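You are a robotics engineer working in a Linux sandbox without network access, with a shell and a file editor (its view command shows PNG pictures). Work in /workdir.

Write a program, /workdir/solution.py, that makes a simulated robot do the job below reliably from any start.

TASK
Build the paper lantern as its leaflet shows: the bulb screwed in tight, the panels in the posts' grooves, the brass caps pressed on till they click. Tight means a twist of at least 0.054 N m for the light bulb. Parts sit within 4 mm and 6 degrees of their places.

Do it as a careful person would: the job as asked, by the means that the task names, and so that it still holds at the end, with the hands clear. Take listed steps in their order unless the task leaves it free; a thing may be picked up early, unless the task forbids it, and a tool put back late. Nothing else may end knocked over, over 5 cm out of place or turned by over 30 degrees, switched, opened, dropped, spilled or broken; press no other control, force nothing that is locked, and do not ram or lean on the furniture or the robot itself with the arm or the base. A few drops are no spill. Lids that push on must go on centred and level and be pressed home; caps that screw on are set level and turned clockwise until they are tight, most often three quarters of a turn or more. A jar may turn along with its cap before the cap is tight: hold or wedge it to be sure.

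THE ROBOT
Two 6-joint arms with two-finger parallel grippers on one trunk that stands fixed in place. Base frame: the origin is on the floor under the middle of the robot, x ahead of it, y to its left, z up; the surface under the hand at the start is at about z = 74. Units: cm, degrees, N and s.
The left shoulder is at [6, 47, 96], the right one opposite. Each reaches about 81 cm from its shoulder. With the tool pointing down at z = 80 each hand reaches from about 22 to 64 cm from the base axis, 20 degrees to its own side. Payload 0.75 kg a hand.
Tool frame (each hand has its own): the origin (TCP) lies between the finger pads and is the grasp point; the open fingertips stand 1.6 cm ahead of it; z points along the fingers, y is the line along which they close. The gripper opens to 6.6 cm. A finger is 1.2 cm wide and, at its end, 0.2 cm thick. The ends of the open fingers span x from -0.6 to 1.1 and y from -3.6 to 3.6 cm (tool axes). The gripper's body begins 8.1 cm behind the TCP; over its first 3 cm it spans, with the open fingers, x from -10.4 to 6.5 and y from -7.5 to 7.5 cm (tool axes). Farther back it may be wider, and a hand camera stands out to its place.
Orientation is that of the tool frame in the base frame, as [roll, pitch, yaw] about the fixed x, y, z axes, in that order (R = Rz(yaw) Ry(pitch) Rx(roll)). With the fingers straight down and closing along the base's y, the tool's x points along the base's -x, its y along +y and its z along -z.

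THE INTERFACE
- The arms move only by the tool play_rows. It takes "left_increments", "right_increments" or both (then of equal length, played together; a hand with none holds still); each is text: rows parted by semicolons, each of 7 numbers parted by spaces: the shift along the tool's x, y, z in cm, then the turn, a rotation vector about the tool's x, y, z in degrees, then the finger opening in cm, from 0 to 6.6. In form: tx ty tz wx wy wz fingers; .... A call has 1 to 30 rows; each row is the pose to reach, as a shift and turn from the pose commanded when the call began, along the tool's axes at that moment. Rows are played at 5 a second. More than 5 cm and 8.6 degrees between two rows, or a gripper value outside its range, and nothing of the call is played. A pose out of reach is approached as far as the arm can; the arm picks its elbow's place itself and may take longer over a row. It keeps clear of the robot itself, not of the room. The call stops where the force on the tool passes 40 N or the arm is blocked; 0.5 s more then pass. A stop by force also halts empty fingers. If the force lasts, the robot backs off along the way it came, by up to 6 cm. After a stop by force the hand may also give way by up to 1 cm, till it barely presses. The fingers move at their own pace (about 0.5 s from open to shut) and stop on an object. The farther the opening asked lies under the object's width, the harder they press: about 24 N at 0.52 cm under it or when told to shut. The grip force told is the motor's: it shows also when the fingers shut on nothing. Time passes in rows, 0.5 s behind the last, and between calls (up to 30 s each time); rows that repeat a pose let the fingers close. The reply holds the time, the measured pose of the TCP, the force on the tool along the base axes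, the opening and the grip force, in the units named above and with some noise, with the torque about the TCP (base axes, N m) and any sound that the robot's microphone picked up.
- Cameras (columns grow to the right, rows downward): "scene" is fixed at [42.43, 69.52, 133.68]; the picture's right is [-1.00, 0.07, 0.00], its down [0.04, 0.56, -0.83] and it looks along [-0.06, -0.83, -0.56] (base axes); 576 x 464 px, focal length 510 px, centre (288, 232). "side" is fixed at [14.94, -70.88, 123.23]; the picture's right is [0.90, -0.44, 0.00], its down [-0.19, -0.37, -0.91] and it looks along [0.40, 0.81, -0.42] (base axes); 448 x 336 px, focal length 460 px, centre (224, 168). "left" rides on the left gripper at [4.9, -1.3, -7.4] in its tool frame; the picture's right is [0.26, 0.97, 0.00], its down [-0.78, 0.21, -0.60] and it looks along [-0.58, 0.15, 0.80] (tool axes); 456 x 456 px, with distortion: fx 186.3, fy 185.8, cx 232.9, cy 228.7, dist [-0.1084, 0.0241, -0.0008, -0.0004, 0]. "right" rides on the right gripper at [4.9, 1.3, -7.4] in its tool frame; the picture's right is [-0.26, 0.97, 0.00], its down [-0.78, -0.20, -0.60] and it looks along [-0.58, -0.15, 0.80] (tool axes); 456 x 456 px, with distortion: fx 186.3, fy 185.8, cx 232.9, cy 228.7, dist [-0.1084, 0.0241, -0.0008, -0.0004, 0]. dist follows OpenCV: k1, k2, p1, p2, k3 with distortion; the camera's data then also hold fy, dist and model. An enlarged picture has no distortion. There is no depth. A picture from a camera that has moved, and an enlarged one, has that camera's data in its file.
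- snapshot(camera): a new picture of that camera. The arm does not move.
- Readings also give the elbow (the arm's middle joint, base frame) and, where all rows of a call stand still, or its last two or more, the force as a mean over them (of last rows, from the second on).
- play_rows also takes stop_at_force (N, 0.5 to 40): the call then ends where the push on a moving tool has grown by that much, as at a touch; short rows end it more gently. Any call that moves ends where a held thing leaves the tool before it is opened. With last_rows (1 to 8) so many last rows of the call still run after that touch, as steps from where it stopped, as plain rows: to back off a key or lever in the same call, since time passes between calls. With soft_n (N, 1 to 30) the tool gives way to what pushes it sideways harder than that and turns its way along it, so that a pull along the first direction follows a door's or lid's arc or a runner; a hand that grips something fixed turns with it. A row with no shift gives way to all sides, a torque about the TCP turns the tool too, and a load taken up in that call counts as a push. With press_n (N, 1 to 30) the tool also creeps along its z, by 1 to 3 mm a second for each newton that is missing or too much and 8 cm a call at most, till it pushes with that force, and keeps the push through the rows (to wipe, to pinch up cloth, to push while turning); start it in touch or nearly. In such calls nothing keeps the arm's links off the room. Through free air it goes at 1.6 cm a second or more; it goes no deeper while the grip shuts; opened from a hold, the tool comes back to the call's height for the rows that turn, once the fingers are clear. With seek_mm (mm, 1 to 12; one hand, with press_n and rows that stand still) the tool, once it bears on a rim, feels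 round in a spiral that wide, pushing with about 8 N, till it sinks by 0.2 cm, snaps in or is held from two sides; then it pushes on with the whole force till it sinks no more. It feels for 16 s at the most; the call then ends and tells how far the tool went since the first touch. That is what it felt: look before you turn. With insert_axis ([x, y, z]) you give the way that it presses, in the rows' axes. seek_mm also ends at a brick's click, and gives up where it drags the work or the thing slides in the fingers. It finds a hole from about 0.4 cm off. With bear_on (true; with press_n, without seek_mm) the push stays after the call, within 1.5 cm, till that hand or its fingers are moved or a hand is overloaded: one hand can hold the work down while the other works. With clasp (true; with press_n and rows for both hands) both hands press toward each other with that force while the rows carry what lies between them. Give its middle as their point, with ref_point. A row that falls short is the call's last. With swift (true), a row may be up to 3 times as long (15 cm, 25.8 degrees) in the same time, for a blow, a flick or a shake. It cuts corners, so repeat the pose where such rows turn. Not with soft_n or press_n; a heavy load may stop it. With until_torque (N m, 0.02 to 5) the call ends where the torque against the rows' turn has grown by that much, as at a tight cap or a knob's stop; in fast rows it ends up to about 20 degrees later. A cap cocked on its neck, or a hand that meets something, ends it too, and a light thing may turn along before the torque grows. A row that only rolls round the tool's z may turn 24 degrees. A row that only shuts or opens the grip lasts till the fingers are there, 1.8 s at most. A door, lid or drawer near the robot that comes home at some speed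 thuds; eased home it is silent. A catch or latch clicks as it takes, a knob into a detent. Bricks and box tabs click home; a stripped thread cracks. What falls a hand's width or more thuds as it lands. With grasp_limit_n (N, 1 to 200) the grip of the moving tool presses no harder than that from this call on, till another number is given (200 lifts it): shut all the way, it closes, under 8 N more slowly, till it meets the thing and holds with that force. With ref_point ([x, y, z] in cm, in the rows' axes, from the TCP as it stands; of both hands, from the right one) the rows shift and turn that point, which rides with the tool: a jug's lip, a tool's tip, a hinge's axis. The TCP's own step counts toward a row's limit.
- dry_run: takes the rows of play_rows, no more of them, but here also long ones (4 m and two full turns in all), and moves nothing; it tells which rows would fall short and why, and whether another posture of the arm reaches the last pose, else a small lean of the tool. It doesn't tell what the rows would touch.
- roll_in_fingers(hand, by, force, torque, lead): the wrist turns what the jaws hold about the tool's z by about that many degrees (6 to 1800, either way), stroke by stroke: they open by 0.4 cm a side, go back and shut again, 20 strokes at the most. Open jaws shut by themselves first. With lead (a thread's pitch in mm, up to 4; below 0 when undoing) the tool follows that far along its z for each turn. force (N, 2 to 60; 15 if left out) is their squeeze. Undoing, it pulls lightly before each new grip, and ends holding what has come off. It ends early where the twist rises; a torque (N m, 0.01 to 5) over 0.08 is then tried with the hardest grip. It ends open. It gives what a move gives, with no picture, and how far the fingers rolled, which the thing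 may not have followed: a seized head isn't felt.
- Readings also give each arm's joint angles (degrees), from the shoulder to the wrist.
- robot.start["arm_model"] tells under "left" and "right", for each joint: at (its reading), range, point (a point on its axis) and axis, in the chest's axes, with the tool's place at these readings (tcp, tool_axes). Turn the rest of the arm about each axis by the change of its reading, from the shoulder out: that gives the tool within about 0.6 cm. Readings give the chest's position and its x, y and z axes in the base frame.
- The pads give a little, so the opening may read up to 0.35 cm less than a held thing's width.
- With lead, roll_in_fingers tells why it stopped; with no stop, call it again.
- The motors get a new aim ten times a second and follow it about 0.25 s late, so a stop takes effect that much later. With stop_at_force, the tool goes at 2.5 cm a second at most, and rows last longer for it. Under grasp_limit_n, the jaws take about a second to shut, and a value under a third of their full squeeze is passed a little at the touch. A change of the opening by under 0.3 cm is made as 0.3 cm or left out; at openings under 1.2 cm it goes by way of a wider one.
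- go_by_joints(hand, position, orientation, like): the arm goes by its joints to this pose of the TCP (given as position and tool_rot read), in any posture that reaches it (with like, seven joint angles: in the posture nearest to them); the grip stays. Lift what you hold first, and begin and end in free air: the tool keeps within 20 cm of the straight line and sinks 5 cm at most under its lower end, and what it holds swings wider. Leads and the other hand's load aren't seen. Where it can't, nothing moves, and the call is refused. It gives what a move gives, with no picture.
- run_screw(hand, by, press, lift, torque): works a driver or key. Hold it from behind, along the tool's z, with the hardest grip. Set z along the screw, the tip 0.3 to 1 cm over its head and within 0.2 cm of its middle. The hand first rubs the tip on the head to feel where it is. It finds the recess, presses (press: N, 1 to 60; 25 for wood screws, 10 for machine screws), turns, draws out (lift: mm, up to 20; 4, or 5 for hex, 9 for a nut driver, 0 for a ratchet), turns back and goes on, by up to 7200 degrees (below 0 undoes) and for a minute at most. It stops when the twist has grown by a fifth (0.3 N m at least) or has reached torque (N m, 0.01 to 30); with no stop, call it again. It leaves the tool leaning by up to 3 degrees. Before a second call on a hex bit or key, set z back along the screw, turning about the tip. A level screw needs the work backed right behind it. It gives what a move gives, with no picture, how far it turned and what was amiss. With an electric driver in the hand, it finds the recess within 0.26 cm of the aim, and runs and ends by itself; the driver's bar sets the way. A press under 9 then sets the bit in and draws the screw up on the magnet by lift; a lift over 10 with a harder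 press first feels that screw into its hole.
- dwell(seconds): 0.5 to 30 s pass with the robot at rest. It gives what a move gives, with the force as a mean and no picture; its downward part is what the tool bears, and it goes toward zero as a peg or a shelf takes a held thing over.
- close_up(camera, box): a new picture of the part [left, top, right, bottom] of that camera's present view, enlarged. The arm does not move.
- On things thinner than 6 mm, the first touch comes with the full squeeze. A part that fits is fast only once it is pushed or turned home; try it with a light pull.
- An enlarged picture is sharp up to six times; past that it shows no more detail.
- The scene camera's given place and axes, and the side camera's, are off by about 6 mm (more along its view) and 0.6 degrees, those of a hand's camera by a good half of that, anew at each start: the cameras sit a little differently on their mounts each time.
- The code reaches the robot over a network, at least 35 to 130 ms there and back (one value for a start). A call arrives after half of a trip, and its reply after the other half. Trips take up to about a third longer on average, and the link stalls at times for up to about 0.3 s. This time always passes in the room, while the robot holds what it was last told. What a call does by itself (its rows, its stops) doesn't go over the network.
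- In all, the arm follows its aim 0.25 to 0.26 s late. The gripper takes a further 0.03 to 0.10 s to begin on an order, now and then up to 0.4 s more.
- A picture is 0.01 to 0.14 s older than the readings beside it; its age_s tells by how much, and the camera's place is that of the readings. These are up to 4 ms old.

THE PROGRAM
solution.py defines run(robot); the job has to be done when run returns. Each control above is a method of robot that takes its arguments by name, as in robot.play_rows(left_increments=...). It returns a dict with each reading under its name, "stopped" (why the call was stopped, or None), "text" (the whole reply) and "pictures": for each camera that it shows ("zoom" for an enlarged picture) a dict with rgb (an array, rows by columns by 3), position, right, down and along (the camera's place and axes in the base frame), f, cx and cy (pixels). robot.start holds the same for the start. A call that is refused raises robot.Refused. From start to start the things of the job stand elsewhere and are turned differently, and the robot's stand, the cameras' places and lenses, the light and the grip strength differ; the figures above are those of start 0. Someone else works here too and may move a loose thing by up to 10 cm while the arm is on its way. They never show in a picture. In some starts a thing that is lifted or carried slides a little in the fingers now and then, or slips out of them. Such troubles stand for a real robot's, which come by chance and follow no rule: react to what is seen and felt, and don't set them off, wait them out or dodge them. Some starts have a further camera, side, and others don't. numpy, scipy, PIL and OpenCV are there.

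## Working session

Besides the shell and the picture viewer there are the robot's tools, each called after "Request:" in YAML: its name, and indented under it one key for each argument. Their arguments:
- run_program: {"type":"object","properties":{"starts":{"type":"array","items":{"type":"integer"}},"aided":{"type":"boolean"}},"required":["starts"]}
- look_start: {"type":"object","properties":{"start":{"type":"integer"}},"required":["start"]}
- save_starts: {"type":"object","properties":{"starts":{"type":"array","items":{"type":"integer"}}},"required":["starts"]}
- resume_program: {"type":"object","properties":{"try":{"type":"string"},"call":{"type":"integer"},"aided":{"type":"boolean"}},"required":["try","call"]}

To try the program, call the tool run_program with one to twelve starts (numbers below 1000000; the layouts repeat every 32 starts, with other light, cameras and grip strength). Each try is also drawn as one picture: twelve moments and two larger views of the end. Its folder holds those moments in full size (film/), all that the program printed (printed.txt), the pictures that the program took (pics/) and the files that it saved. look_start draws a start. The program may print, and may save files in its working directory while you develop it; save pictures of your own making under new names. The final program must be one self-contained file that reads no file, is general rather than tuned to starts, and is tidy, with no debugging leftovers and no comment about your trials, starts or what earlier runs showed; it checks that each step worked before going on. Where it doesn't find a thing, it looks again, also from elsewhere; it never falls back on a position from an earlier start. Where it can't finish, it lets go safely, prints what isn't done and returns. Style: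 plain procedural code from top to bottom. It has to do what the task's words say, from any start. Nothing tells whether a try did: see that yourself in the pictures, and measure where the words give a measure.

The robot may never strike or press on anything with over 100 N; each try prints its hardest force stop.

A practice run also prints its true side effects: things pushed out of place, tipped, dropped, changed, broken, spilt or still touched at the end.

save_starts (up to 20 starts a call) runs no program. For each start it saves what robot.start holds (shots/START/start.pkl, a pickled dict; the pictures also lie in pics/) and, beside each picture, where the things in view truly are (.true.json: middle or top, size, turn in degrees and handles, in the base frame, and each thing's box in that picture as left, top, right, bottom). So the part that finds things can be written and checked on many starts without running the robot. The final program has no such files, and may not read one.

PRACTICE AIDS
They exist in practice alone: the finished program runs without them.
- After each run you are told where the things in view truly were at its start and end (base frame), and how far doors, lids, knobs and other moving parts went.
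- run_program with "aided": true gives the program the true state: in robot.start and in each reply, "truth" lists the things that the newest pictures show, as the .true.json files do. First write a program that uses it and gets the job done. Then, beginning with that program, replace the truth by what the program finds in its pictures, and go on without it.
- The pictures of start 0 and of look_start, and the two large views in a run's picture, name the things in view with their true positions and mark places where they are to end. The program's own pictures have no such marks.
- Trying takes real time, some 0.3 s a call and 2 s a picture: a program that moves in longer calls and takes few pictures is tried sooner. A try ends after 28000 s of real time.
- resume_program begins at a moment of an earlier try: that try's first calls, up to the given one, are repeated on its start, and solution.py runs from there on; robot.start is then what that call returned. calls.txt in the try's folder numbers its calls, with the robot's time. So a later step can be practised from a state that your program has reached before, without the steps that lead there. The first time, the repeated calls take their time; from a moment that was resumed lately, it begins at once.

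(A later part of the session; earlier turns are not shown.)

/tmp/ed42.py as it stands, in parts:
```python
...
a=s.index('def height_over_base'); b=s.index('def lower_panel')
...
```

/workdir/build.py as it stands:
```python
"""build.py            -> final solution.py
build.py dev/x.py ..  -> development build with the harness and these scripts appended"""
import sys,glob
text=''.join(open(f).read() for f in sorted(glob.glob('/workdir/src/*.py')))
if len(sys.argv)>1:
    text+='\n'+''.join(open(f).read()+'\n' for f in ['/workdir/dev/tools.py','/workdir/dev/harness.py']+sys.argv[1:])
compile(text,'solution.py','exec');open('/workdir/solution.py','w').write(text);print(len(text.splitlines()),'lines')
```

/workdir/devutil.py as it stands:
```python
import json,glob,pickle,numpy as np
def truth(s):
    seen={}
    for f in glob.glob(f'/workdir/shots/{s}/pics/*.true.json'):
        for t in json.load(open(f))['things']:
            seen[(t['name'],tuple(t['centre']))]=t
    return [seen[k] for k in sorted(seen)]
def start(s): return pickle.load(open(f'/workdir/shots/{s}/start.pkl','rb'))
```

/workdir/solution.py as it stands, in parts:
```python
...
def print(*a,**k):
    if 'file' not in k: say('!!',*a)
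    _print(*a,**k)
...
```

Request:
run_program:
  starts: [147,148,149,150,151,152,153,154,155,160,161,162]

```text
start 147: the program ran to its end; ended at 1177 s after 641 calls; force stops 0; side effects: none; picture: runs/053_start147/film.png
truly, at the start (base frame, cm): lantern base middle [50.0, 0.8, 76.4], turned 180.0 degrees; lantern post middle [30.5, 18.3, 82.8], turned -90.0 degrees; lantern post middle [30.5, 13.1, 82.8], turned 90.0 degrees; lantern post middle [30.5, 7.9, 82.8], turned 0.0 degrees; lantern post middle [30.5, 2.7, 82.8], turned -90.0 degrees; paper panel middle [42.3, 15.0, 81.1], turned -90.0 degrees; paper panel middle [46.7, 15.0, 81.1], turned -90.0 degrees; paper panel middle [50.3, 15.0, 81.1], turned -90.0 degrees; paper panel middle [54.7, 15.0, 81.1], turned -90.0 degrees; lantern top frame middle [44.7, -16.9, 76.3], turned 164.0 degrees; light bulb middle [36.4, 6.2, 75.5], turned 137.0 degrees; brass post cap middle [35.6, 11.8, 74.8], turned 158.0 degrees; brass post cap middle [40.5, -28.4, 74.8], turned 133.0 degrees; brass post cap middle [61.4, -8.6, 74.8], turned -128.0 degrees; brass post cap middle [38.5, -5.2, 74.8], turned 52.0 degrees; yellow valve middle [31.6, -34.3, 78.2], turned -90.0 degrees
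truly, at the end (base frame, cm): lantern base middle [29.9, -9.9, 76.4], turned 177.0 degrees; lantern post middle [24.8, -4.2, 83.6], turned -93.0 degrees; lantern post middle [24.2, -15.0, 83.6], turned -4.0 degrees; lantern post middle [35.0, -15.6, 83.6], turned 87.0 degrees; lantern post middle [35.6, -4.8, 83.6], turned 177.0 degrees; paper panel middle [29.6, -15.2, 83.5], turned 177.0 degrees; paper panel middle [24.5, -9.5, 83.5], turned -93.0 degrees; paper panel middle [35.3, -10.2, 83.5], turned -93.0 degrees; paper panel middle [30.1, -4.4, 83.5], turned -3.0 degrees; lantern top frame middle [29.8, -9.9, 92.6], turned 177.0 degrees; light bulb middle [29.9, -9.9, 80.7], turned -77.0 degrees; brass post cap middle [24.7, -4.2, 92.7], turned 146.0 degrees; brass post cap middle [24.2, -14.9, 92.7], turned -78.0 degrees; brass post cap middle [35.6, -4.8, 92.7], turned -31.0 degrees; brass post cap middle [35.0, -15.6, 92.7], turned -134.0 degrees; yellow valve middle [31.6, -34.3, 78.2], turned -90.0 degrees
The lantern is built.

start 148: the program ran to its end; ended at 1211 s after 654 calls; force stops 0; side effects: none; picture: runs/053_start148/film.png
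truly, at the start (base frame, cm): lantern base middle [50.5, 2.0, 76.4], turned -90.0 degrees; lantern post middle [35.5, 23.3, 82.8], turned -90.0 degrees; lantern post middle [35.5, 18.1, 82.8], turned 90.0 degrees; lantern post middle [35.5, 12.9, 82.8], turned 0.0 degrees; lantern post middle [35.5, 7.7, 82.8], turned -90.0 degrees; paper panel middle [47.3, 20.0, 81.1], turned -90.0 degrees; paper panel middle [51.7, 20.0, 81.1], turned -90.0 degrees; paper panel middle [55.3, 20.0, 81.1], turned -90.0 degrees; paper panel middle [59.7, 20.0, 81.1], turned -90.0 degrees; lantern top frame middle [50.0, -16.2, 76.3], turned 43.0 degrees; light bulb middle [38.3, -2.1, 75.5], turned -109.0 degrees; brass post cap middle [60.5, 7.3, 74.8], turned 130.0 degrees; brass post cap middle [31.0, -11.1, 74.8], turned 134.0 degrees; brass post cap middle [30.4, 3.8, 74.8], turned -14.0 degrees; brass post cap middle [32.0, -2.4, 74.8], turned -15.0 degrees; yellow valve middle [36.6, -29.3, 78.2], turned -90.0 degrees
truly, at the end (base frame, cm): lantern base middle [36.3, -5.8, 76.4], turned -104.0 degrees; lantern post middle [29.7, -9.7, 83.6], turned -14.0 degrees; lantern post middle [32.3, 0.8, 83.6], turned -104.0 degrees; lantern post middle [42.8, -1.8, 83.6], turned 166.0 degrees; lantern post middle [40.2, -12.3, 83.6], turned 76.0 degrees; paper panel middle [31.0, -4.4, 83.5], turned 76.0 degrees; paper panel middle [41.5, -7.1, 83.5], turned -103.0 degrees; paper panel middle [35.0, -11.0, 83.5], turned -14.0 degrees; paper panel middle [37.6, -0.5, 83.5], turned -14.0 degrees; lantern top frame middle [36.2, -5.7, 92.6], turned 76.0 degrees; light bulb middle [36.3, -5.8, 80.7], turned -78.0 degrees; brass post cap middle [32.2, 0.8, 92.7], turned 167.0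 degrees; brass post cap middle [42.8, -1.8, 92.7], turned -86.0 degrees; brass post cap middle [40.3, -12.4, 92.7], turned -76.0 degrees; brass post cap middle [29.7, -9.7, 92.7], turned -157.0 degrees
Trouble: bulb is not where it was.
The lantern is built.

start 149: the program ran to its end; ended at 1155 s after 623 calls; force stops 0; side effects: none; picture: runs/053_start149/film.png
truly, at the start (base frame, cm): lantern base middle [51.9, -2.2, 76.4], turned 116.0 degrees; lantern post middle [30.5, 18.3, 82.8], turned -90.0 degrees; lantern post middle [30.5, 13.1, 82.8], turned 90.0 degrees; lantern post middle [30.5, 7.9, 82.8], turned 0.0 degrees; lantern post middle [30.5, 2.7, 82.8], turned -90.0 degrees; paper panel middle [42.3, 15.0, 81.1], turned -90.0 degrees; paper panel middle [46.7, 15.0, 81.1], turned -90.0 degrees; paper panel middle [50.3, 15.0, 81.1], turned -90.0 degrees; paper panel middle [54.7, 15.0, 81.1], turned -90.0 degrees; lantern top frame middle [49.7, -21.9, 76.3], turned -83.0 degrees; light bulb middle [36.8, -24.6, 75.5], turned -112.0 degrees; brass post cap middle [31.6, -15.3, 74.8], turned 92.0 degrees; brass post cap middle [36.5, -5.1, 74.8], turned 109.0 degrees; brass post cap middle [24.9, 15.8, 74.8], turned -120.0 degrees; brass post cap middle [29.6, -5.1, 74.8], turned -103.0 degrees; yellow valve middle [31.6, -34.3, 78.2], turned -90.0 degrees
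truly, at the end (base frame, cm): lantern base middle [40.5, 1.7, 76.4], turned 88.0 degrees; lantern post middle [34.9, -3.5, 83.6], turned -2.0 degrees; lantern post middle [46.0, 6.9, 83.6], turned 178.0 degrees; lantern post middle [45.7, -3.9, 83.6], turned 88.0 degrees; lantern post middle [35.2, 7.3, 83.6], turned -92.0 degrees; paper panel middle [40.3, -3.7, 83.5], turned -2.0 degrees; paper panel middle [35.1, 1.9, 83.5], turned 88.0 degrees; paper panel middle [40.6, 7.1, 83.5], turned -2.0 degrees; paper panel middle [45.9, 1.5, 83.5], turned -92.0 degrees; lantern top frame middle [40.4, 1.8, 92.6], turned 88.0 degrees; light bulb middle [40.5, 1.7, 80.7], turned -84.0 degrees; brass post cap middle [45.7, -3.9, 92.7], turned -67.0 degrees; brass post cap middle [34.9, -3.5, 92.7], turned 165.0 degrees; brass post cap middle [35.2, 7.3, 92.7], turned 135.0 degrees; brass post cap middle [46.0, 6.9, 92.7], turned -93.0 degrees; yellow valve middle [31.6, -34.3, 78.2], turned -90.0 degrees
The lantern is built.

start 150: the program ran to its end; ended at 1126 s after 610 calls; force stops 0; side effects: none; picture: runs/053_start150/film.png
truly, at the start (base frame, cm): lantern base middle [44.2, -3.9, 76.4], turned -94.0 degrees; lantern post middle [30.5, 18.3, 82.8], turned -90.0 degrees; lantern post middle [30.5, 13.1, 82.8], turned 90.0 degrees; lantern post middle [30.5, 7.9, 82.8], turned 0.0 degrees; lantern post middle [30.5, 2.7, 82.8], turned -90.0 degrees; paper panel middle [42.3, 15.0, 81.1], turned -90.0 degrees; paper panel middle [46.7, 15.0, 81.1], turned -90.0 degrees; paper panel middle [50.3, 15.0, 81.1], turned -90.0 degrees; paper panel middle [54.7, 15.0, 81.1], turned -90.0 degrees; lantern top frame middle [50.5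, -21.7, 76.3], turned -70.0 degrees; light bulb middle [28.4, -15.4, 75.5], turned 83.0 degrees; brass post cap middle [30.9, -7.7, 74.8], turned -102.0 degrees; brass post cap middle [33.1, -12.3, 74.8], turned -26.0 degrees; brass post cap middle [26.8, 23.3, 74.8], turned 159.0 degrees; brass post cap middle [38.3, -21.6, 74.8], turned 7.0 degrees; carousel platter middle [44.5, 36.5, 76.3], turned -90.0 degrees
truly, at the end (base frame, cm): lantern base middle [40.1, 1.7, 76.4], turned -91.0 degrees; lantern post middle [34.6, -3.7, 83.6], turned -1.0 degrees; lantern post middle [45.6, 7.1, 83.6], turned 179.0 degrees; lantern post middle [45.4, -3.8, 83.6], turned 90.0 degrees; lantern post middle [34.7, 7.1, 83.6], turned -91.0 degrees; paper panel middle [45.5, 1.7, 83.5], turned -91.0 degrees; paper panel middle [40.2, 7.1, 83.5], turned 180.0 degrees; paper panel middle [40.1, -3.7, 83.5], turned 0.0 degrees; paper panel middle [34.7, 1.7, 83.5], turned -91.0 degrees; lantern top frame middle [40.1, 1.7, 92.6], turned -91.0 degrees; light bulb middle [40.1, 1.7, 80.7], turned 123.0 degrees; brass post cap middle [34.6, -3.7, 92.7], turned -157.0 degrees; brass post cap middle [45.6, 7.1, 92.7], turned -93.0 degrees; brass post cap middle [34.7, 7.1, 92.7], turned 136.0 degrees; brass post cap middle [45.4, -3.8, 92.7], turned -58.0 degrees; yellow valve middle [31.6, -34.3, 78.2], turned -90.0 degrees
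Trouble: frame is not where it was.
The lantern is built.

start 151: the program ran to its end; ended at 1101 s after 632 calls; force stops 0; side effects: none; picture: runs/053_start151/film.png
truly, at the start (base frame, cm): lantern base middle [55.6, 21.7, 76.4], turned 13.0 degrees; lantern post middle [35.5, 43.3, 82.8], turned -90.0 degrees; lantern post middle [35.5, 38.1, 82.8], turned 90.0 degrees; lantern post middle [35.5, 32.9, 82.8], turned 0.0 degrees; lantern post middle [35.5, 27.7, 82.8], turned -90.0 degrees; paper panel middle [47.3, 40.0, 81.1], turned -90.0 degrees; paper panel middle [51.7, 40.0, 81.1], turned -90.0 degrees; paper panel middle [55.3, 40.0, 81.1], turned -90.0 degrees; paper panel middle [59.7, 40.0, 81.1], turned -90.0 degrees; lantern top frame middle [53.7, 2.3, 76.3], turned -89.0 degrees; light bulb middle [37.1, 22.2, 75.5], turned 14.0 degrees; brass post cap middle [39.5, 5.9, 74.8], turned -29.0 degrees; brass post cap middle [30.7, -4.0, 74.8], turned -167.0 degrees; brass post cap middle [43.5, 15.4, 74.8], turned 148.0 degrees; brass post cap middle [33.0, 7.4, 74.8], turned 117.0 degrees; yellow valve middle [36.6, -9.2, 78.2], turned -90.0 degrees
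truly, at the end (base frame, cm): lantern base middle [52.4, 24.8, 76.4], turned 14.0 degrees; lantern post middle [48.4, 18.3, 83.6], turned 14.0 degrees; lantern post middle [56.3, 31.4, 83.6], turned -166.0 degrees; lantern post middle [45.9, 28.8, 83.6], turned -77.0 degrees; lantern post middle [58.9, 20.9, 83.6], turned 104.0 degrees; paper panel middle [57.6, 26.1, 83.5], turned -77.0 degrees; paper panel middle [51.1, 30.1, 83.5], turned 14.0 degrees; paper panel middle [47.1, 23.4, 83.5], turned -77.0 degrees; paper panel middle [53.6, 19.6, 83.5], turned 14.0 degrees; lantern top frame middle [52.4, 24.9, 92.6], turned -76.0 degrees; light bulb middle [52.4, 24.8, 80.7], turned -109.0 degrees; brass post cap middle [45.9, 28.7, 92.7], turned 51.0 degrees; brass post cap middle [56.3, 31.4, 92.7], turned -103.0 degrees; brass post cap middle [58.8, 20.9, 92.7], turned 177.0 degrees; brass post cap middle [48.4, 18.3, 92.7], turned -121.0 degrees
Trouble: cap 2 is not where it was.
The lantern is built.

start 152: the program ran to its end; ended at 1216 s after 690 calls; force stops 0; side effects: none; picture: runs/053_start152/film.png
truly, at the start (base frame, cm): lantern base middle [43.0, 3.6, 76.4], turned -81.0 degrees; lantern post middle [30.5, 23.3, 82.8], turned -90.0 degrees; lantern post middle [30.5, 18.1, 82.8], turned 90.0 degrees; lantern post middle [30.5, 12.9, 82.8], turned 0.0 degrees; lantern post middle [30.5, 7.7, 82.8], turned -90.0 degrees; paper panel middle [42.3, 20.0, 81.1], turned -90.0 degrees; paper panel middle [46.7, 20.0, 81.1], turned -90.0 degrees; paper panel middle [50.3, 20.0, 81.1], turned -90.0 degrees; paper panel middle [54.7, 20.0, 81.1], turned -90.0 degrees; lantern top frame middle [52.9, -15.9, 76.3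], turned 108.0 degrees; light bulb middle [30.2, -23.1, 75.5], turned 178.0 degrees; brass post cap middle [38.7, -9.1, 74.8], turned 108.0 degrees; brass post cap middle [25.8, -14.5, 74.8], turned 23.0 degrees; brass post cap middle [37.3, 16.5, 74.8], turned -137.0 degrees; brass post cap middle [56.6, -3.5, 74.8], turned 108.0 degrees; yellow valve middle [31.6, -29.3, 78.2], turned -90.0 degrees
truly, at the end (base frame, cm): lantern base middle [40.7, 5.3, 76.4], turned -90.0 degrees; lantern post middle [35.3, -0.2, 83.6], turned 0.0 degrees; lantern post middle [46.1, 10.7, 83.6], turned -180.0 degrees; lantern post middle [46.1, -0.1, 83.6], turned 90.0 degrees; lantern post middle [35.3, 10.6, 83.6], turned -90.0 degrees; paper panel middle [35.3, 5.2, 83.5], turned -90.0 degrees; paper panel middle [40.7, 10.7, 83.5], turned -180.0 degrees; paper panel middle [46.1, 5.3, 83.5], turned -90.0 degrees; paper panel middle [40.7, -0.2, 83.5], turned 0.0 degrees; lantern top frame middle [40.7, 5.2, 92.6], turned 90.0 degrees; light bulb middle [40.7, 5.3, 80.7], turned -110.0 degrees; brass post cap middle [35.2, -0.2, 92.7], turned -54.0 degrees; brass post cap middle [35.3, 10.6, 92.7], turned -113.0 degrees; brass post cap middle [46.2, 10.7, 92.7], turned 64.0 degrees; brass post cap middle [46.1, -0.1, 92.7], turned -60.0 degrees; tube shield middle [31.6, -34.8, 78.3], turned 90.0 degrees
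Trouble: base is not where it was.
The lantern is built.

start 153: the program ran to its end; ended at 1278 s after 666 calls; force stops 0; side effects: none; picture: runs/053_start153/film.png
truly, at the start (base frame, cm): lantern base middle [48.6, 3.1, 76.4], turned 8.0 degrees; lantern post middle [35.5, 23.3, 82.8], turned -90.0 degrees; lantern post middle [35.5, 18.1, 82.8], turned 90.0 degrees; lantern post middle [35.5, 12.9, 82.8], turned 0.0 degrees; lantern post middle [35.5, 7.7, 82.8], turned -90.0 degrees; paper panel middle [47.3, 20.0, 81.1], turned -90.0 degrees; paper panel middle [51.7, 20.0, 81.1], turned -90.0 degrees; paper panel middle [55.3, 20.0, 81.1], turned -90.0 degrees; paper panel middle [59.7, 20.0, 81.1], turned -90.0 degrees; lantern top frame middle [56.2, -16.6, 76.3], turned -109.0 degrees; light bulb middle [31.0, -26.1, 75.5], turned -68.0 degrees; brass post cap middle [44.3, -14.6, 74.8], turned 7.0 degrees; brass post cap middle [35.7, -0.4, 74.8], turned 101.0 degrees; brass post cap middle [35.2, 31.3, 74.8], turned 29.0 degrees; brass post cap middle [60.3, 1.9, 74.8], turned 116.0 degrees; yellow valve middle [36.6, -29.3, 78.2], turned -90.0 degrees
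truly, at the end (base frame, cm): lantern base middle [34.0, -7.4, 76.4], turned -18.0 degrees; lantern post middle [27.2, -10.8, 83.6], turned -18.0 degrees; lantern post middle [40.8, -4.0, 83.6], turned 162.0 degrees; lantern post middle [30.5, -0.6, 83.6], turned -108.0 degrees; lantern post middle [37.4, -14.2, 83.6], turned 72.0 degrees; paper panel middle [35.7, -2.3, 83.5], turned -18.0 degrees; paper panel middle [39.1, -9.1, 83.5], turned -108.0 degrees; paper panel middle [32.3, -12.5, 83.5], turned -18.0 degrees; paper panel middle [28.9, -5.7, 83.5], turned -108.0 degrees; lantern top frame middle [34.0, -7.4, 92.6], turned 161.0 degrees; light bulb middle [34.0, -7.4, 80.7], turned -39.0 degrees; brass post cap middle [37.4, -14.2, 92.7], turned -34.0 degrees; brass post cap middle [27.2, -10.8, 92.7], turned -157.0 degrees; brass post cap middle [30.5, -0.6, 92.7], turned 160.0 degrees; brass post cap middle [40.8, -4.0, 92.7], turned 57.0 degrees
Trouble: no free way.
The lantern is built.

start 154: the program ran to its end; ended at 1160 s after 639 calls; force stops 0; side effects: none; picture: runs/053_start154/film.png
truly, at the start (base frame, cm): lantern base middle [50.2, 2.0, 76.4], turned 8.0 degrees; lantern post middle [30.5, 23.3, 82.8], turned -90.0 degrees; lantern post middle [30.5, 18.1, 82.8], turned 90.0 degrees; lantern post middle [30.5, 12.9, 82.8], turned 0.0 degrees; lantern post middle [30.5, 7.7, 82.8], turned -90.0 degrees; paper panel middle [42.3, 20.0, 81.1], turned -90.0 degrees; paper panel middle [46.7, 20.0, 81.1], turned -90.0 degrees; paper panel middle [50.3, 20.0, 81.1], turned -90.0 degrees; paper panel middle [54.7, 20.0, 81.1], turned -90.0 degrees; lantern top frame middle [48.4, -17.3, 76.3], turned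 -93.0 degrees; light bulb middle [35.5, -2.7, 75.5], turned 71.0 degrees; brass post cap middle [38.0, -11.7, 74.8], turned 9.0 degrees; brass post cap middle [36.6, 10.0, 74.8], turned -119.0 degrees; brass post cap middle [63.5, 10.8, 74.8], turned 92.0 degrees; brass post cap middle [37.2, -22.2, 74.8], turned -53.0 degrees; yellow valve middle [31.6, -29.2, 78.2], turned -90.0 degrees
truly, at the end (base frame, cm): lantern base middle [40.4, -1.5, 76.4], turned -2.0 degrees; lantern post middle [34.8, -6.7, 83.6], turned -3.0 degrees; lantern post middle [46.0, 3.7, 83.6], turned 178.0 degrees; lantern post middle [45.6, -7.1, 83.6], turned 87.0 degrees; lantern post middle [35.2, 4.1, 83.6], turned -93.0 degrees; paper panel middle [35.0, -1.3, 83.5], turned -93.0 degrees; paper panel middle [45.8, -1.8, 83.5], turned -93.0 degrees; paper panel middle [40.7, 3.9, 83.5], turned -3.0 degrees; paper panel middle [40.2, -6.9, 83.5], turned -2.0 degrees; lantern top frame middle [40.4, -1.5, 92.6], turned -92.0 degrees; light bulb middle [40.4, -1.5, 80.7], turned -81.0 degrees; brass post cap middle [45.6, -7.2, 92.7], turned -63.0 degrees; brass post cap middle [35.2, 4.1, 92.7], turned 57.0 degrees; brass post cap middle [46.0, 3.7, 92.7], turned 69.0 degrees; brass post cap middle [34.8, -6.7, 92.7], turned 165.0 degrees; tube shield middle [31.6, -34.7, 78.3], turned 90.0 degrees
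The lantern is built.

start 155: the program ran to its end; ended at 1130 s after 579 calls; force stops 0; side effects: none; picture: runs/053_start155/film.png
truly, at the start (base frame, cm): lantern base middle [49.7, 2.8, 76.4], turned 33.0 degrees; lantern post middle [30.5, 23.3, 82.8], turned -90.0 degrees; lantern post middle [30.5, 18.1, 82.8], turned 90.0 degrees; lantern post middle [30.5, 12.9, 82.8], turned 0.0 degrees; lantern post middle [30.5, 7.7, 82.8], turned -90.0 degrees; paper panel middle [42.3, 20.0, 81.1], turned -90.0 degrees; paper panel middle [46.7, 20.0, 81.1], turned -90.0 degrees; paper panel middle [50.3, 20.0, 81.1], turned -90.0 degrees; paper panel middle [54.7, 20.0, 81.1], turned -90.0 degrees; lantern top frame middle [49.2, -16.7, 76.3], turned 74.0 degrees; light bulb middle [35.2, -0.6, 75.5], turned -73.0 degrees; brass post cap middle [26.7, -8.5, 74.8], turned 174.0 degrees; brass post cap middle [35.7, 11.7, 74.8], turned -160.0 degrees; brass post cap middle [36.5, 23.5, 74.8], turned -16.0 degrees; brass post cap middle [37.6, -11.5, 74.8], turned -51.0 degrees; yellow valve middle [31.6, -29.3, 78.2], turned -90.0 degrees
truly, at the end (base frame, cm): lantern base middle [45.9, 6.9, 76.4], turned -1.0 degrees; lantern post middle [40.4, 1.6, 83.6], turned -1.0 degrees; lantern post middle [51.3, 1.4, 83.6], turned 89.0 degrees; lantern post middle [40.6, 12.3, 83.6], turned -91.0 degrees; lantern post middle [51.4, 12.2, 83.6], turned 179.0 degrees; paper panel middle [51.3, 6.7, 83.5], turned -91.0 degrees; paper panel middle [46.0, 12.3, 83.5], turned -1.0 degrees; paper panel middle [40.5, 7.0, 83.5], turned -91.0 degrees; paper panel middle [45.8, 1.4, 83.5], turned -1.0 degrees; lantern top frame middle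 [45.9, 6.9, 92.6], turned 90.0 degrees; light bulb middle [45.9, 6.9, 80.7], turned -111.0 degrees; brass post cap middle [40.4, 1.6, 92.7], turned -77.0 degrees; brass post cap middle [40.6, 12.3, 92.7], turned 119.0 degrees; brass post cap middle [51.4, 12.2, 92.7], turned 60.0 degrees; brass post cap middle [51.3, 1.4, 92.7], turned -91.0 degrees; tube shield middle [31.6, -34.8, 78.3], turned 90.0 degrees
The lantern is built.

start 160: the program ran to its end; ended at 1302 s after 749 calls; force stops 0; side effects: none; picture: runs/053_start160/film.png
truly, at the start (base frame, cm): lantern base middle [49.4, 0.5, 76.4], turned 94.0 degrees; lantern post middle [35.5, 23.3, 82.8], turned -90.0 degrees; lantern post middle [35.5, 18.1, 82.8], turned 90.0 degrees; lantern post middle [35.5, 12.9, 82.8], turned 0.0 degrees; lantern post middle [35.5, 7.7, 82.8], turned -90.0 degrees; paper panel middle [47.3, 20.0, 81.1], turned -90.0 degrees; paper panel middle [51.7, 20.0, 81.1], turned -90.0 degrees; paper panel middle [55.3, 20.0, 81.1], turned -90.0 degrees; paper panel middle [59.7, 20.0, 81.1], turned -90.0 degrees; lantern top frame middle [54.3, -17.5, 76.3], turned -88.0 degrees; light bulb middle [41.3, -21.4, 75.5], turned 72.0 degrees; brass post cap middle [32.6, 1.3, 74.8], turned -7.0 degrees; brass post cap middle [42.9, 22.5, 74.8], turned 21.0 degrees; brass post cap middle [29.8, -8.8, 74.8], turned 36.0 degrees; brass post cap middle [62.2, -6.9, 74.8], turned -163.0 degrees; white valve middle [42.2, -29.2, 78.2], turned -90.0 degrees
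truly, at the end (base frame, cm): lantern base middle [45.7, 6.5, 76.4], turned 89.0 degrees; lantern post middle [51.2, 11.8, 83.6], turned 178.0 degrees; lantern post middle [50.9, 1.0, 83.6], turned 88.0 degrees; lantern post middle [40.4, 12.1, 83.6], turned -91.0 degrees; lantern post middle [40.1, 1.3, 83.6], turned -2.0 degrees; paper panel middle [45.8, 12.0, 83.5], turned -1.0 degrees; paper panel middle [40.2, 6.7, 83.5], turned 88.0 degrees; paper panel middle [51.1, 6.4, 83.5], turned -91.0 degrees; paper panel middle [45.5, 1.1, 83.5], turned -2.0 degrees; lantern top frame middle [45.7, 6.6, 92.6], turned -91.0 degrees; light bulb middle [45.7, 6.5, 80.7], turned -135.0 degrees; brass post cap middle [51.2, 11.8, 92.7], turned 127.0 degrees; brass post cap middle [40.1, 1.3, 92.7], turned 152.0 degrees; brass post cap middle [50.9, 1.0, 92.7], turned -96.0 degrees; brass post cap middle [40.4, 12.1, 92.7], turned -98.0 degrees; tube shield middle [36.6, -34.7, 78.3], turned 90.0 degrees
Trouble: cap 3 is no longer in the hand.
Trouble: cap 2 is no longer in the hand.
Trouble: cap 2 is no longer in the hand.
The lantern is built.

start 161: the program ran to its end; ended at 1195 s after 641 calls; force stops 0; side effects: none; picture: runs/053_start161/film.png
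truly, at the start (base frame, cm): lantern base middle [54.1, -18.1, 76.4], turned -177.0 degrees; lantern post middle [35.5, 3.3, 82.8], turned -90.0 degrees; lantern post middle [35.5, -1.9, 82.8], turned 90.0 degrees; lantern post middle [35.5, -7.1, 82.8], turned 0.0 degrees; lantern post middle [35.5, -12.3, 82.8], turned -90.0 degrees; paper panel middle [47.3, 0.0, 81.1], turned -90.0 degrees; paper panel middle [51.7, 0.0, 81.1], turned -90.0 degrees; paper panel middle [55.3, 0.0, 81.1], turned -90.0 degrees; paper panel middle [59.7, 0.0, 81.1], turned -90.0 degrees; lantern top frame middle [55.1, -36.8, 76.3], turned -112.0 degrees; light bulb middle [31.8, -36.8, 75.5], turned 71.0 degrees; brass post cap middle [43.0, -27.9, 74.8], turned -53.0 degrees; brass post cap middle [41.8, 6.1, 74.8], turned 105.0 degrees; brass post cap middle [38.3, -30.0, 74.8], turned -10.0 degrees; brass post cap middle [37.3, -18.5, 74.8], turned -93.0 degrees; yellow valve middle [36.6, -49.2, 78.2], turned -90.0 degrees
truly, at the end (base frame, cm): lantern base middle [45.1, -18.0, 76.4], turned 146.0 degrees; lantern post middle [46.6, -25.5, 83.6], turned 57.0 degrees; lantern post middle [43.6, -10.5, 83.6], turned -124.0 degrees; lantern post middle [37.6, -19.5, 83.6], turned -34.0 degrees; lantern post middle [52.6, -16.5, 83.6], turned 146.0 degrees; paper panel middle [49.6, -21.0, 83.5], turned -124.0 degrees; paper panel middle [42.1, -22.5, 83.5], turned 146.0 degrees; paper panel middle [40.7, -15.0, 83.5], turned -124.0 degrees; paper panel middle [48.1, -13.6, 83.5], turned -34.0 degrees; lantern top frame middle [45.2, -18.1, 92.6], turned -34.0 degrees; light bulb middle [45.1, -18.0, 80.7], turned -73.0 degrees; brass post cap middle [52.6, -16.5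, 92.7], turned 152.0 degrees; brass post cap middle [43.6, -10.5, 92.7], turned 105.0 degrees; brass post cap middle [46.6, -25.5, 92.7], turned 165.0 degrees; brass post cap middle [37.6, -19.5, 92.7], turned 145.0 degrees; carousel column middle [33.5, 43.0, 77.6], turned 90.0 degrees
The lantern is built.

start 162: the program ran to its end; ended at 1211 s after 697 calls; force stops 0; side effects: none; picture: runs/053_start162/film.png
truly, at the start (base frame, cm): lantern base middle [49.7, 3.8, 76.4], turned 143.0 degrees; lantern post middle [35.5, 23.3, 82.8], turned -90.0 degrees; lantern post middle [35.5, 18.1, 82.8], turned 90.0 degrees; lantern post middle [35.5, 12.9, 82.8], turned 0.0 degrees; lantern post middle [35.5, 7.7, 82.8], turned -90.0 degrees; paper panel middle [47.3, 20.0, 81.1], turned -90.0 degrees; paper panel middle [51.7, 20.0, 81.1], turned -90.0 degrees; paper panel middle [55.3, 20.0, 81.1], turned -90.0 degrees; paper panel middle [59.7, 20.0, 81.1], turned -90.0 degrees; lantern top frame middle [52.0, -16.2, 76.3], turned -97.0 degrees; light bulb middle [39.2, -13.3, 75.5], turned -69.0 degrees; brass post cap middle [31.2, -12.1, 74.8], turned 54.0 degrees; brass post cap middle [40.0, -20.6, 74.8], turned 67.0 degrees; brass post cap middle [62.8, -3.3, 74.8], turned -24.0 degrees; brass post cap middle [30.6, -4.7, 74.8], turned 25.0 degrees; yellow valve middle [36.6, -29.3, 78.2], turned -90.0 degrees
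truly, at the end (base frame, cm): lantern base middle [45.4, 6.3, 76.4], turned -179.0 degrees; lantern post middle [50.8, 11.8, 83.6], turned -179.0 degrees; lantern post middle [50.9, 1.0, 83.6], turned 91.0 degrees; lantern post middle [40.0, 11.7, 83.6], turned -89.0 degrees; lantern post middle [40.1, 0.8, 83.6], turned 1.0 degrees; paper panel middle [50.9, 6.5, 83.5], turned -89.0 degrees; paper panel middle [40.0, 6.2, 83.5], turned -89.0 degrees; paper panel middle [45.3, 11.7, 83.5], turned 1.0 degrees; paper panel middle [45.5, 0.9, 83.5], turned 1.0 degrees; lantern top frame middle [45.4, 6.3, 92.6], turned -89.0 degrees; light bulb middle [45.4, 6.3, 80.7], turned -81.0 degrees; brass post cap middle [40.0, 11.7, 92.7], turned -149.0 degrees; brass post cap middle [50.9, 1.0, 92.7], turned 124.0 degrees; brass post cap middle [40.1, 0.8, 92.7], turned 142.0 degrees; brass post cap middle [50.8, 11.8, 92.7], turned 60.0 degrees; tube shield middle [36.6, -34.8, 78.3], turned 90.0 degrees
Trouble: cap 3 is not where it was.
The lantern is built.
```

```bash
cd /workdir; for s in 147 148 149 150 151 152 153 154 155 160 161 162; do echo -n "$s: "; grep -h "roll_wrist" runs/053_start$s/log.txt | awk '{for(i=1;i<=NF;i++) if($i=="tq") v=$(i+1); a[NR]=v} END{for(i=NR-3;i<=NR;i++) printf "%s ", a[i]}'; echo -n " | "; grep -h "cap_gap" runs/053_start$s/log.txt | tail -1 | cut -c1-120; done; sed -n '/^def turn_bulb/,/^def set_post/p' src/j_steps.py
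```

```text
147: 0.09 0.13 0.14 0.02  | [637 1170s]   -> cap_gap cap 1 gap mm 0.07 sd 0.021 snaps 4
148: 0.04 0.15 0.14 -0.02  | [650 1203s]   -> cap_gap cap 3 gap mm 0.07 sd 0.022 snaps 4
149: 0.02 0.19 0.19 0.02  | [619 1144s]   -> cap_gap cap 4 gap mm 0.90 sd 0.024 snaps 4
150: 0.04 0.16 0.28 -0.02  | [606 1115s]   -> cap_gap cap 1 gap mm 0.15 sd 0.020 snaps 4
151: -0.02 0.21 0.30 0.05  | [628 1095s]   -> cap_gap cap 3 gap mm 0.23 sd 0.018 snaps 4
152: 0.03 0.20 0.16 0.02  | [686 1207s]   -> cap_gap cap 2 gap mm -0.19 sd 0.023 snaps 4
153: 0.01 0.22 0.25 -0.04  | [662 1270s]   -> cap_gap cap 3 gap mm 0.59 sd 0.022 snaps 4
154: 0.04 0.16 0.17 -0.05  | [635 1152s]   -> cap_gap cap 2 gap mm 0.56 sd 0.020 snaps 4
155: 0.08 0.23 0.22 -0.02  | [575 1122s]   -> cap_gap cap 3 gap mm 0.23 sd 0.025 snaps 4
160: 0.01 0.23 0.33 0.02  | [745 1293s]   -> cap_gap cap 3 gap mm 0.21 sd 0.020 snaps 4
161: 0.01 0.33 0.27 -0.02  | [637 1186s]   -> cap_gap cap 4 gap mm 0.41 sd 0.019 snaps 4
162: 0.08 0.18 0.23 0.00  | [693 1203s]   -> cap_gap cap 4 gap mm 1.05 sd 0.023 snaps 4
def turn_bulb(cell, hand, stroke):
    """One stroke, in short steps where the thread may end. Tells whether the bulb held against the fingers.

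    The hand bears down while it turns; otherwise the thread would lift the base and turn it along.
    """
    arm = cell["arms"][hand]
    arm.update(goal=joints(cell, hand), trim=np.zeros(6))
    push(cell, hand, [(pose_of(cell, hand), -3 * Z)])
    first, width, felt = arm["aim"][5], arm["width"], 0
    step = (cell["poses"]["bulb"][2, 3] - BULB_TIGHT - 0.15) / BULB_LEAD * 2 * np.pi
    while felt < 2 and first + stroke - arm["aim"][5] > 2 * DEG:
        step = min(max(step, 20 * DEG) if not felt else 6 * DEG, first + stroke - arm["aim"][5])
        reply = roll_wrist(cell, hand, step, hold=1)
        slipped = bool(reply["stopped"]) or arm["width"] < width - 0.35
        felt, step = 2 * slipped + (felt + 1) * (reply[hand + "_ft_torque"][2] > 0.11), 0
    eased = arm["aim"] + give(cell, hand, link_poses(shoulder(cell, hand), joints(cell, hand)), 4 * Z)
    play(cell, hand, eased[None])
    set_fingers(cell, hand, 5.4)
    roll_wrist(cell, hand, first - arm["aim"][5])
    return felt >= 2


def screw_bulb(cell):
    """Turns the bulb stroke by stroke, till it is down on its socket and the wrist feels it hold."""
    locate_lost(cell)
    if "bulb" not in cell["fitted"].values():
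        return
    over = shift(*apply(pose_of(cell, "bulb"), (0, 0, 5.6)))
    hand = max(HANDS, key=lambda hand: free_stroke(cell, hand, over)[0] + joint_room(
        posture(shoulder(cell, hand), over @ tool_turn(0, 0)) * (1, 1, 1, 1, 1, 0)))
    stroke, tool = free_stroke(cell, hand, over)
    insist(stroke > 0, "there is no room to turn the bulb")
    reach_for(cell, hand, "bulb", inverse(pose_of(cell, "bulb")) @ tool, 3.6)
    holds, idle = 0, 0
    for _ in range(int(14 * np.pi / stroke)):
        tool[:3, 3] = apply(pose_of(cell, "bulb"), (0, 0, 5.4))
        miss = pose_of(cell, hand)[:3, 3] - tool[:3, 3]
        if np.hypot(*miss[:2]) > 0.2 or abs(miss[2]) > 0.5:
            settle(cell, hand, tool, 0.2, tries=2)
        set_fingers(cell, hand, 0, grasp_limit_n=min(12 + 2 * idle, 16))
        insist(cell["arms"][hand]["width"] > 2.5, "the bulb is not between the fingers")
        holds = (holds + 1) * turn_bulb(cell, hand, stroke)
        loosen(cell, "base", doubt((0.1, 0.1, 0), (0, 0, 3)))
        loosen(cell, "bulb", doubt((0.02, 0.02, 0.2), (1.5, 1.5, 0)))
        seen = sharpen(cell, "bulb", "base", [(0, 0, 7)], 0.06, ["base", "bulb"])
        if seen["base"] == 0 and not find_turned(cell):
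            lose(cell, "base")
        insist(seen["bulb"] and not cell["lost"], "the bulb is not seen on the base")
        above = cell["poses"]["bulb"][2, 3] - BULB_TIGHT
        idle += above < 0.1
        if holds and above < 0.14 * holds:
            go_straight(cell, hand, shift(0, 0, BACK) @ pose_of(cell, hand))
            return
    raise RuntimeError("the bulb does not get tight")


# ---------------------------------------------------------------- the posts

def tipped_post(hole, side, inset, height):
    """A post that leans toward one corner of its hole, its lowest point inset from that corner and at a height."""
    lowest = np.r_[0.8 * side, 0]
    lean = from_twist(np.r_[0, 0, 0, 8 * DEG * unit(np.cross(Z, lowest))])
    return hole @ shift(*(0.8 - inset) * side, height) @ lean @ shift(*-lowest)


def tipping_sides(cell, hand, hole):
    """The two corners of a hole that lie toward the hand, the one that leaves the arm more room first."""
    toward = CORNERS[np.argsort(CORNERS @ (inverse(hole) @ tool_for(cell, hand, hole))[:2, 2])[:2]]
    tools = tool_for(cell, hand, np.array([tipped_post(hole, side, 0.3, 1.6) for side in toward]))
    bend = joint_room(posture(shoulder(cell, hand), tools))
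    free = clearance(cell, hand, tools, 1.6, room(cell)) + np.minimum(10 * bend, 1)
    return toward[np.argsort(-free)[[0, int(free.min() > 0.5)]]]


def set_post(cell, name, corner):
```

View /workdir/runs/053_start160/film.png

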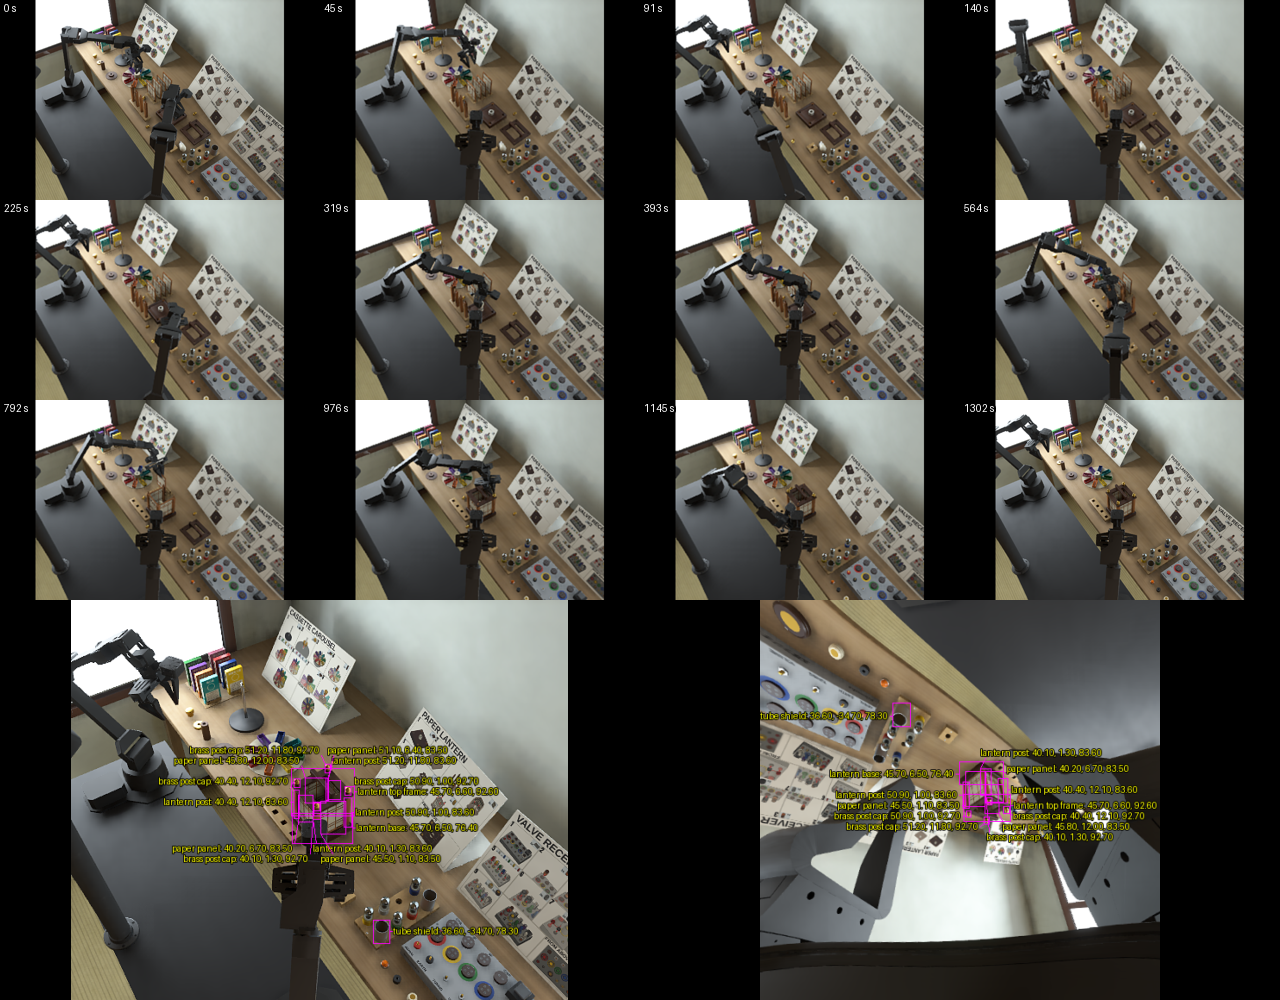

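```bash
cd /workdir && python3 build.py && awk 'length>120' solution.py | wc -l; grep -n -i -E "open\(|pickle|truth|trial|start [0-9]|run [0-9]|debug|todo|imwrite|\.save|sleep|import " solution.py; grep -n "print(" solution.py; python3 - <<'E'
import ast,re
s=open('/workdir/solution.py').read()
t=ast.parse(s)
names=[n.name for n in t.body if isinstance(n,ast.FunctionDef)]
for n in t.body:
    if isinstance(n,ast.Assign):
        for x in ast.walk(n.targets[0]):
            if isinstance(x,ast.Name): names.append(x.id)
used={}
for x in ast.walk(t):
    if isinstance(x,ast.Name) and isinstance(x.ctx,ast.Load): used[x.id]=used.get(x.id,0)+1
print('unused',[n for n in names if n not in used])
print('dups',{n for n in names if names.count(n)>1})
import builtins
glob=set(names)|set(dir(builtins))|{a.asname or a.name for n in t.body if isinstance(n,(ast.Import,ast.ImportFrom)) for a in n.names}
for f in t.body:
    if isinstance(f,ast.FunctionDef):
        st={x.id for x in ast.walk(f) if isinstance(x,ast.Name) and isinstance(x.ctx,ast.Store)}
        args={x.arg for x in ast.walk(f) if isinstance(x,ast.arg)}
        inner={x.name for x in ast.walk(f) if isinstance(x,(ast.FunctionDef,ast.ExceptHandler)) and x.name}
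        ld={x.id for x in ast.walk(f) if isinstance(x,ast.Name) and isinstance(x.ctx,ast.Load)}
        und=ld-st-args-glob-inner
        un=(st|args)-ld-{'_'}
        if und or un: print(f.name,'undefined',und,'unused',un)
E
head -40 solution.py
```

```text
3062 lines
0
7:import itertools
9:import cv2
10:import numpy as np
11:from scipy.sparse.csgraph import dijkstra
12:from scipy.spatial import cKDTree
13:from scipy.spatial.transform import Rotation
1210:    trial = copy_of(cell)
1211:    set_reading(trial, hand, q - joints(cell, hand) + cell["arms"][hand]["read"])
1212:    return trial
1230:            trial = imagine_at(cell, hand, q)
1231:            spread = sighting(trial, camera, "base")[2]
1232:            shown = imagine_look(trial, camera, ["base"], corners_of(cell, "base"))[0]
1233:            gains.append(np.linalg.slogdet(spread)[1] - np.linalg.slogdet(sighting(trial, camera, "base")[2])[1]
1264:            trial = copy_of(cell) if q is None else imagine_at(cell, helper, q)
1265:            count = imagine_look(trial, camera, names, shown)[names.index(name)]
1266:            after = point_doubt(trial, against, name, points)
1269:            first_sight = 0.4 * min(count / 150, 1) * (count >= 30) - 2 * edge_on(trial, camera, name) * (done == 0)
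1446:        trial = copy_of(cell)
1447:        enter_part(trial, camera, name, poses[0])
1448:        quality = measure(trial, view, name, least_count=36) or 0
1449:        merit = quality + 0.5 * colour_score(trial, view, maps, probes, pose_of(trial, name))
1450:        middle = corners_of(trial, name).mean(0)[None] * (1, 1, 0) + TABLE * Z
1451:        if quality and merit > best_merit and free_places(trial, middle, 0.3, [name, *cell["lost"]], False)[0]:
1452:            best, best_merit = trial, merit
1559:        trial, camera = imagine_at(cell, *option), option[0] + " camera"
1560:        sight = unit(fronts.mean(0) - pose_of(trial, camera)[:3, 3])
1561:        return in_sight(trial, camera, fronts).mean() + 0.5 * sight @ rack[:3, 0] - joint_travel(cell, *option) / 600
1565:    trial = dict(copy_of(cell), scenery=[])
1567:        del trial["poses"][name]
1568:    insist(examine(trial, hand + " camera", "racks", rack, rack[:3, 3]), "the racks are not seen")
1569:    fill_racks(trial)
1570:    set_scenery(trial)
1571:    shown = round_about(np.concatenate([corners_of(trial, name) for name in SLOTS]), 1)
1572:    seen = look(trial, hand + " camera", list(SLOTS), shown)
1573:    insist(sum((seen[post] or 0) > 0.55 for post in parts(trial, "post")) >= 3, "the posts are not seen")
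1574:    cell.update(trial, arms=cell["arms"])
1614:        view, trials = take_view(cell, camera, round_about(corners_of(cell, "base"), 3.5)), []
1616:            trial = copy_of(cell)
1617:            change_axes(trial, "base", turn_z(angle))
1618:            loosen(trial, "base", doubt((0.4, 0.4, 0.02), (0.1, 0.1, 6)))
1619:            trials.append((measure(trial, view, "base", least_count=220) or 0, trial))
1620:        quality, trial = max(trials, key=lambda option: option[0])
1622:            cell.update(trial, arms=cell["arms"])
1707:            trial = imagine_at(cell, hand, q)
1708:            view = imagine_view(trial, hand + " camera", shown)
1710:                    for post in posts for k, pixels in enumerate(sides_in_view(trial, view, post))]
2618:    trial = copy_of(cell)
2619:    trial["poses"]["base"] = site
2622:            trial["poses"][name], trial["parents"][name] = goals[0], "base"
2623:    return trial
3020:            print(f"Trouble: {trouble}.")
3060:            print(f"Stopped: {trouble}.")
3062:    print("Not done: " + ", ".join(left) + "." if left else "The lantern is built.")
unused ['run']
dups set()
"""Builds the paper lantern: bulb, posts, panels, top frame, caps.

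Lengths are in cm and angles in radians unless a name says otherwise. Poses are 4 x 4 matrices, or
stacks of them; a twist is a shift followed by a rotation vector. All that is known about the arms,
the cameras and the parts is kept in one dict, the cell.
"""
import itertools

import cv2
import numpy as np
from scipy.sparse.csgraph import dijkstra
from scipy.spatial import cKDTree
from scipy.spatial.transform import Rotation

DEG = np.pi / 180
TABLE = 74.0
HANDS = ("left", "right")
OTHER = {"left": "right", "right": "left"}
X, Y, Z = np.eye(3)


def insist(condition, trouble):
    """A step that cannot go on says why; it is then begun again from how things are."""
    if not condition:
        raise RuntimeError(trouble)


# ---------------------------------------------------------------- poses

def shift(x, y, z):
    pose = np.zeros(np.broadcast(x, y, z).shape + (4, 4)) + np.eye(4)
    pose[..., 0, 3], pose[..., 1, 3], pose[..., 2, 3] = x, y, z
    return pose


def turn_about(axis, angle):
    pose = np.zeros(np.shape(angle) + (4, 4)) + np.eye(4)
    a, b = (axis + 1) % 3, (axis + 2) % 3
    pose[..., a, a] = pose[..., b, b] = np.cos(angle)
    pose[..., b, a], pose[..., a, b] = np.sin(angle), -np.sin(angle)
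```

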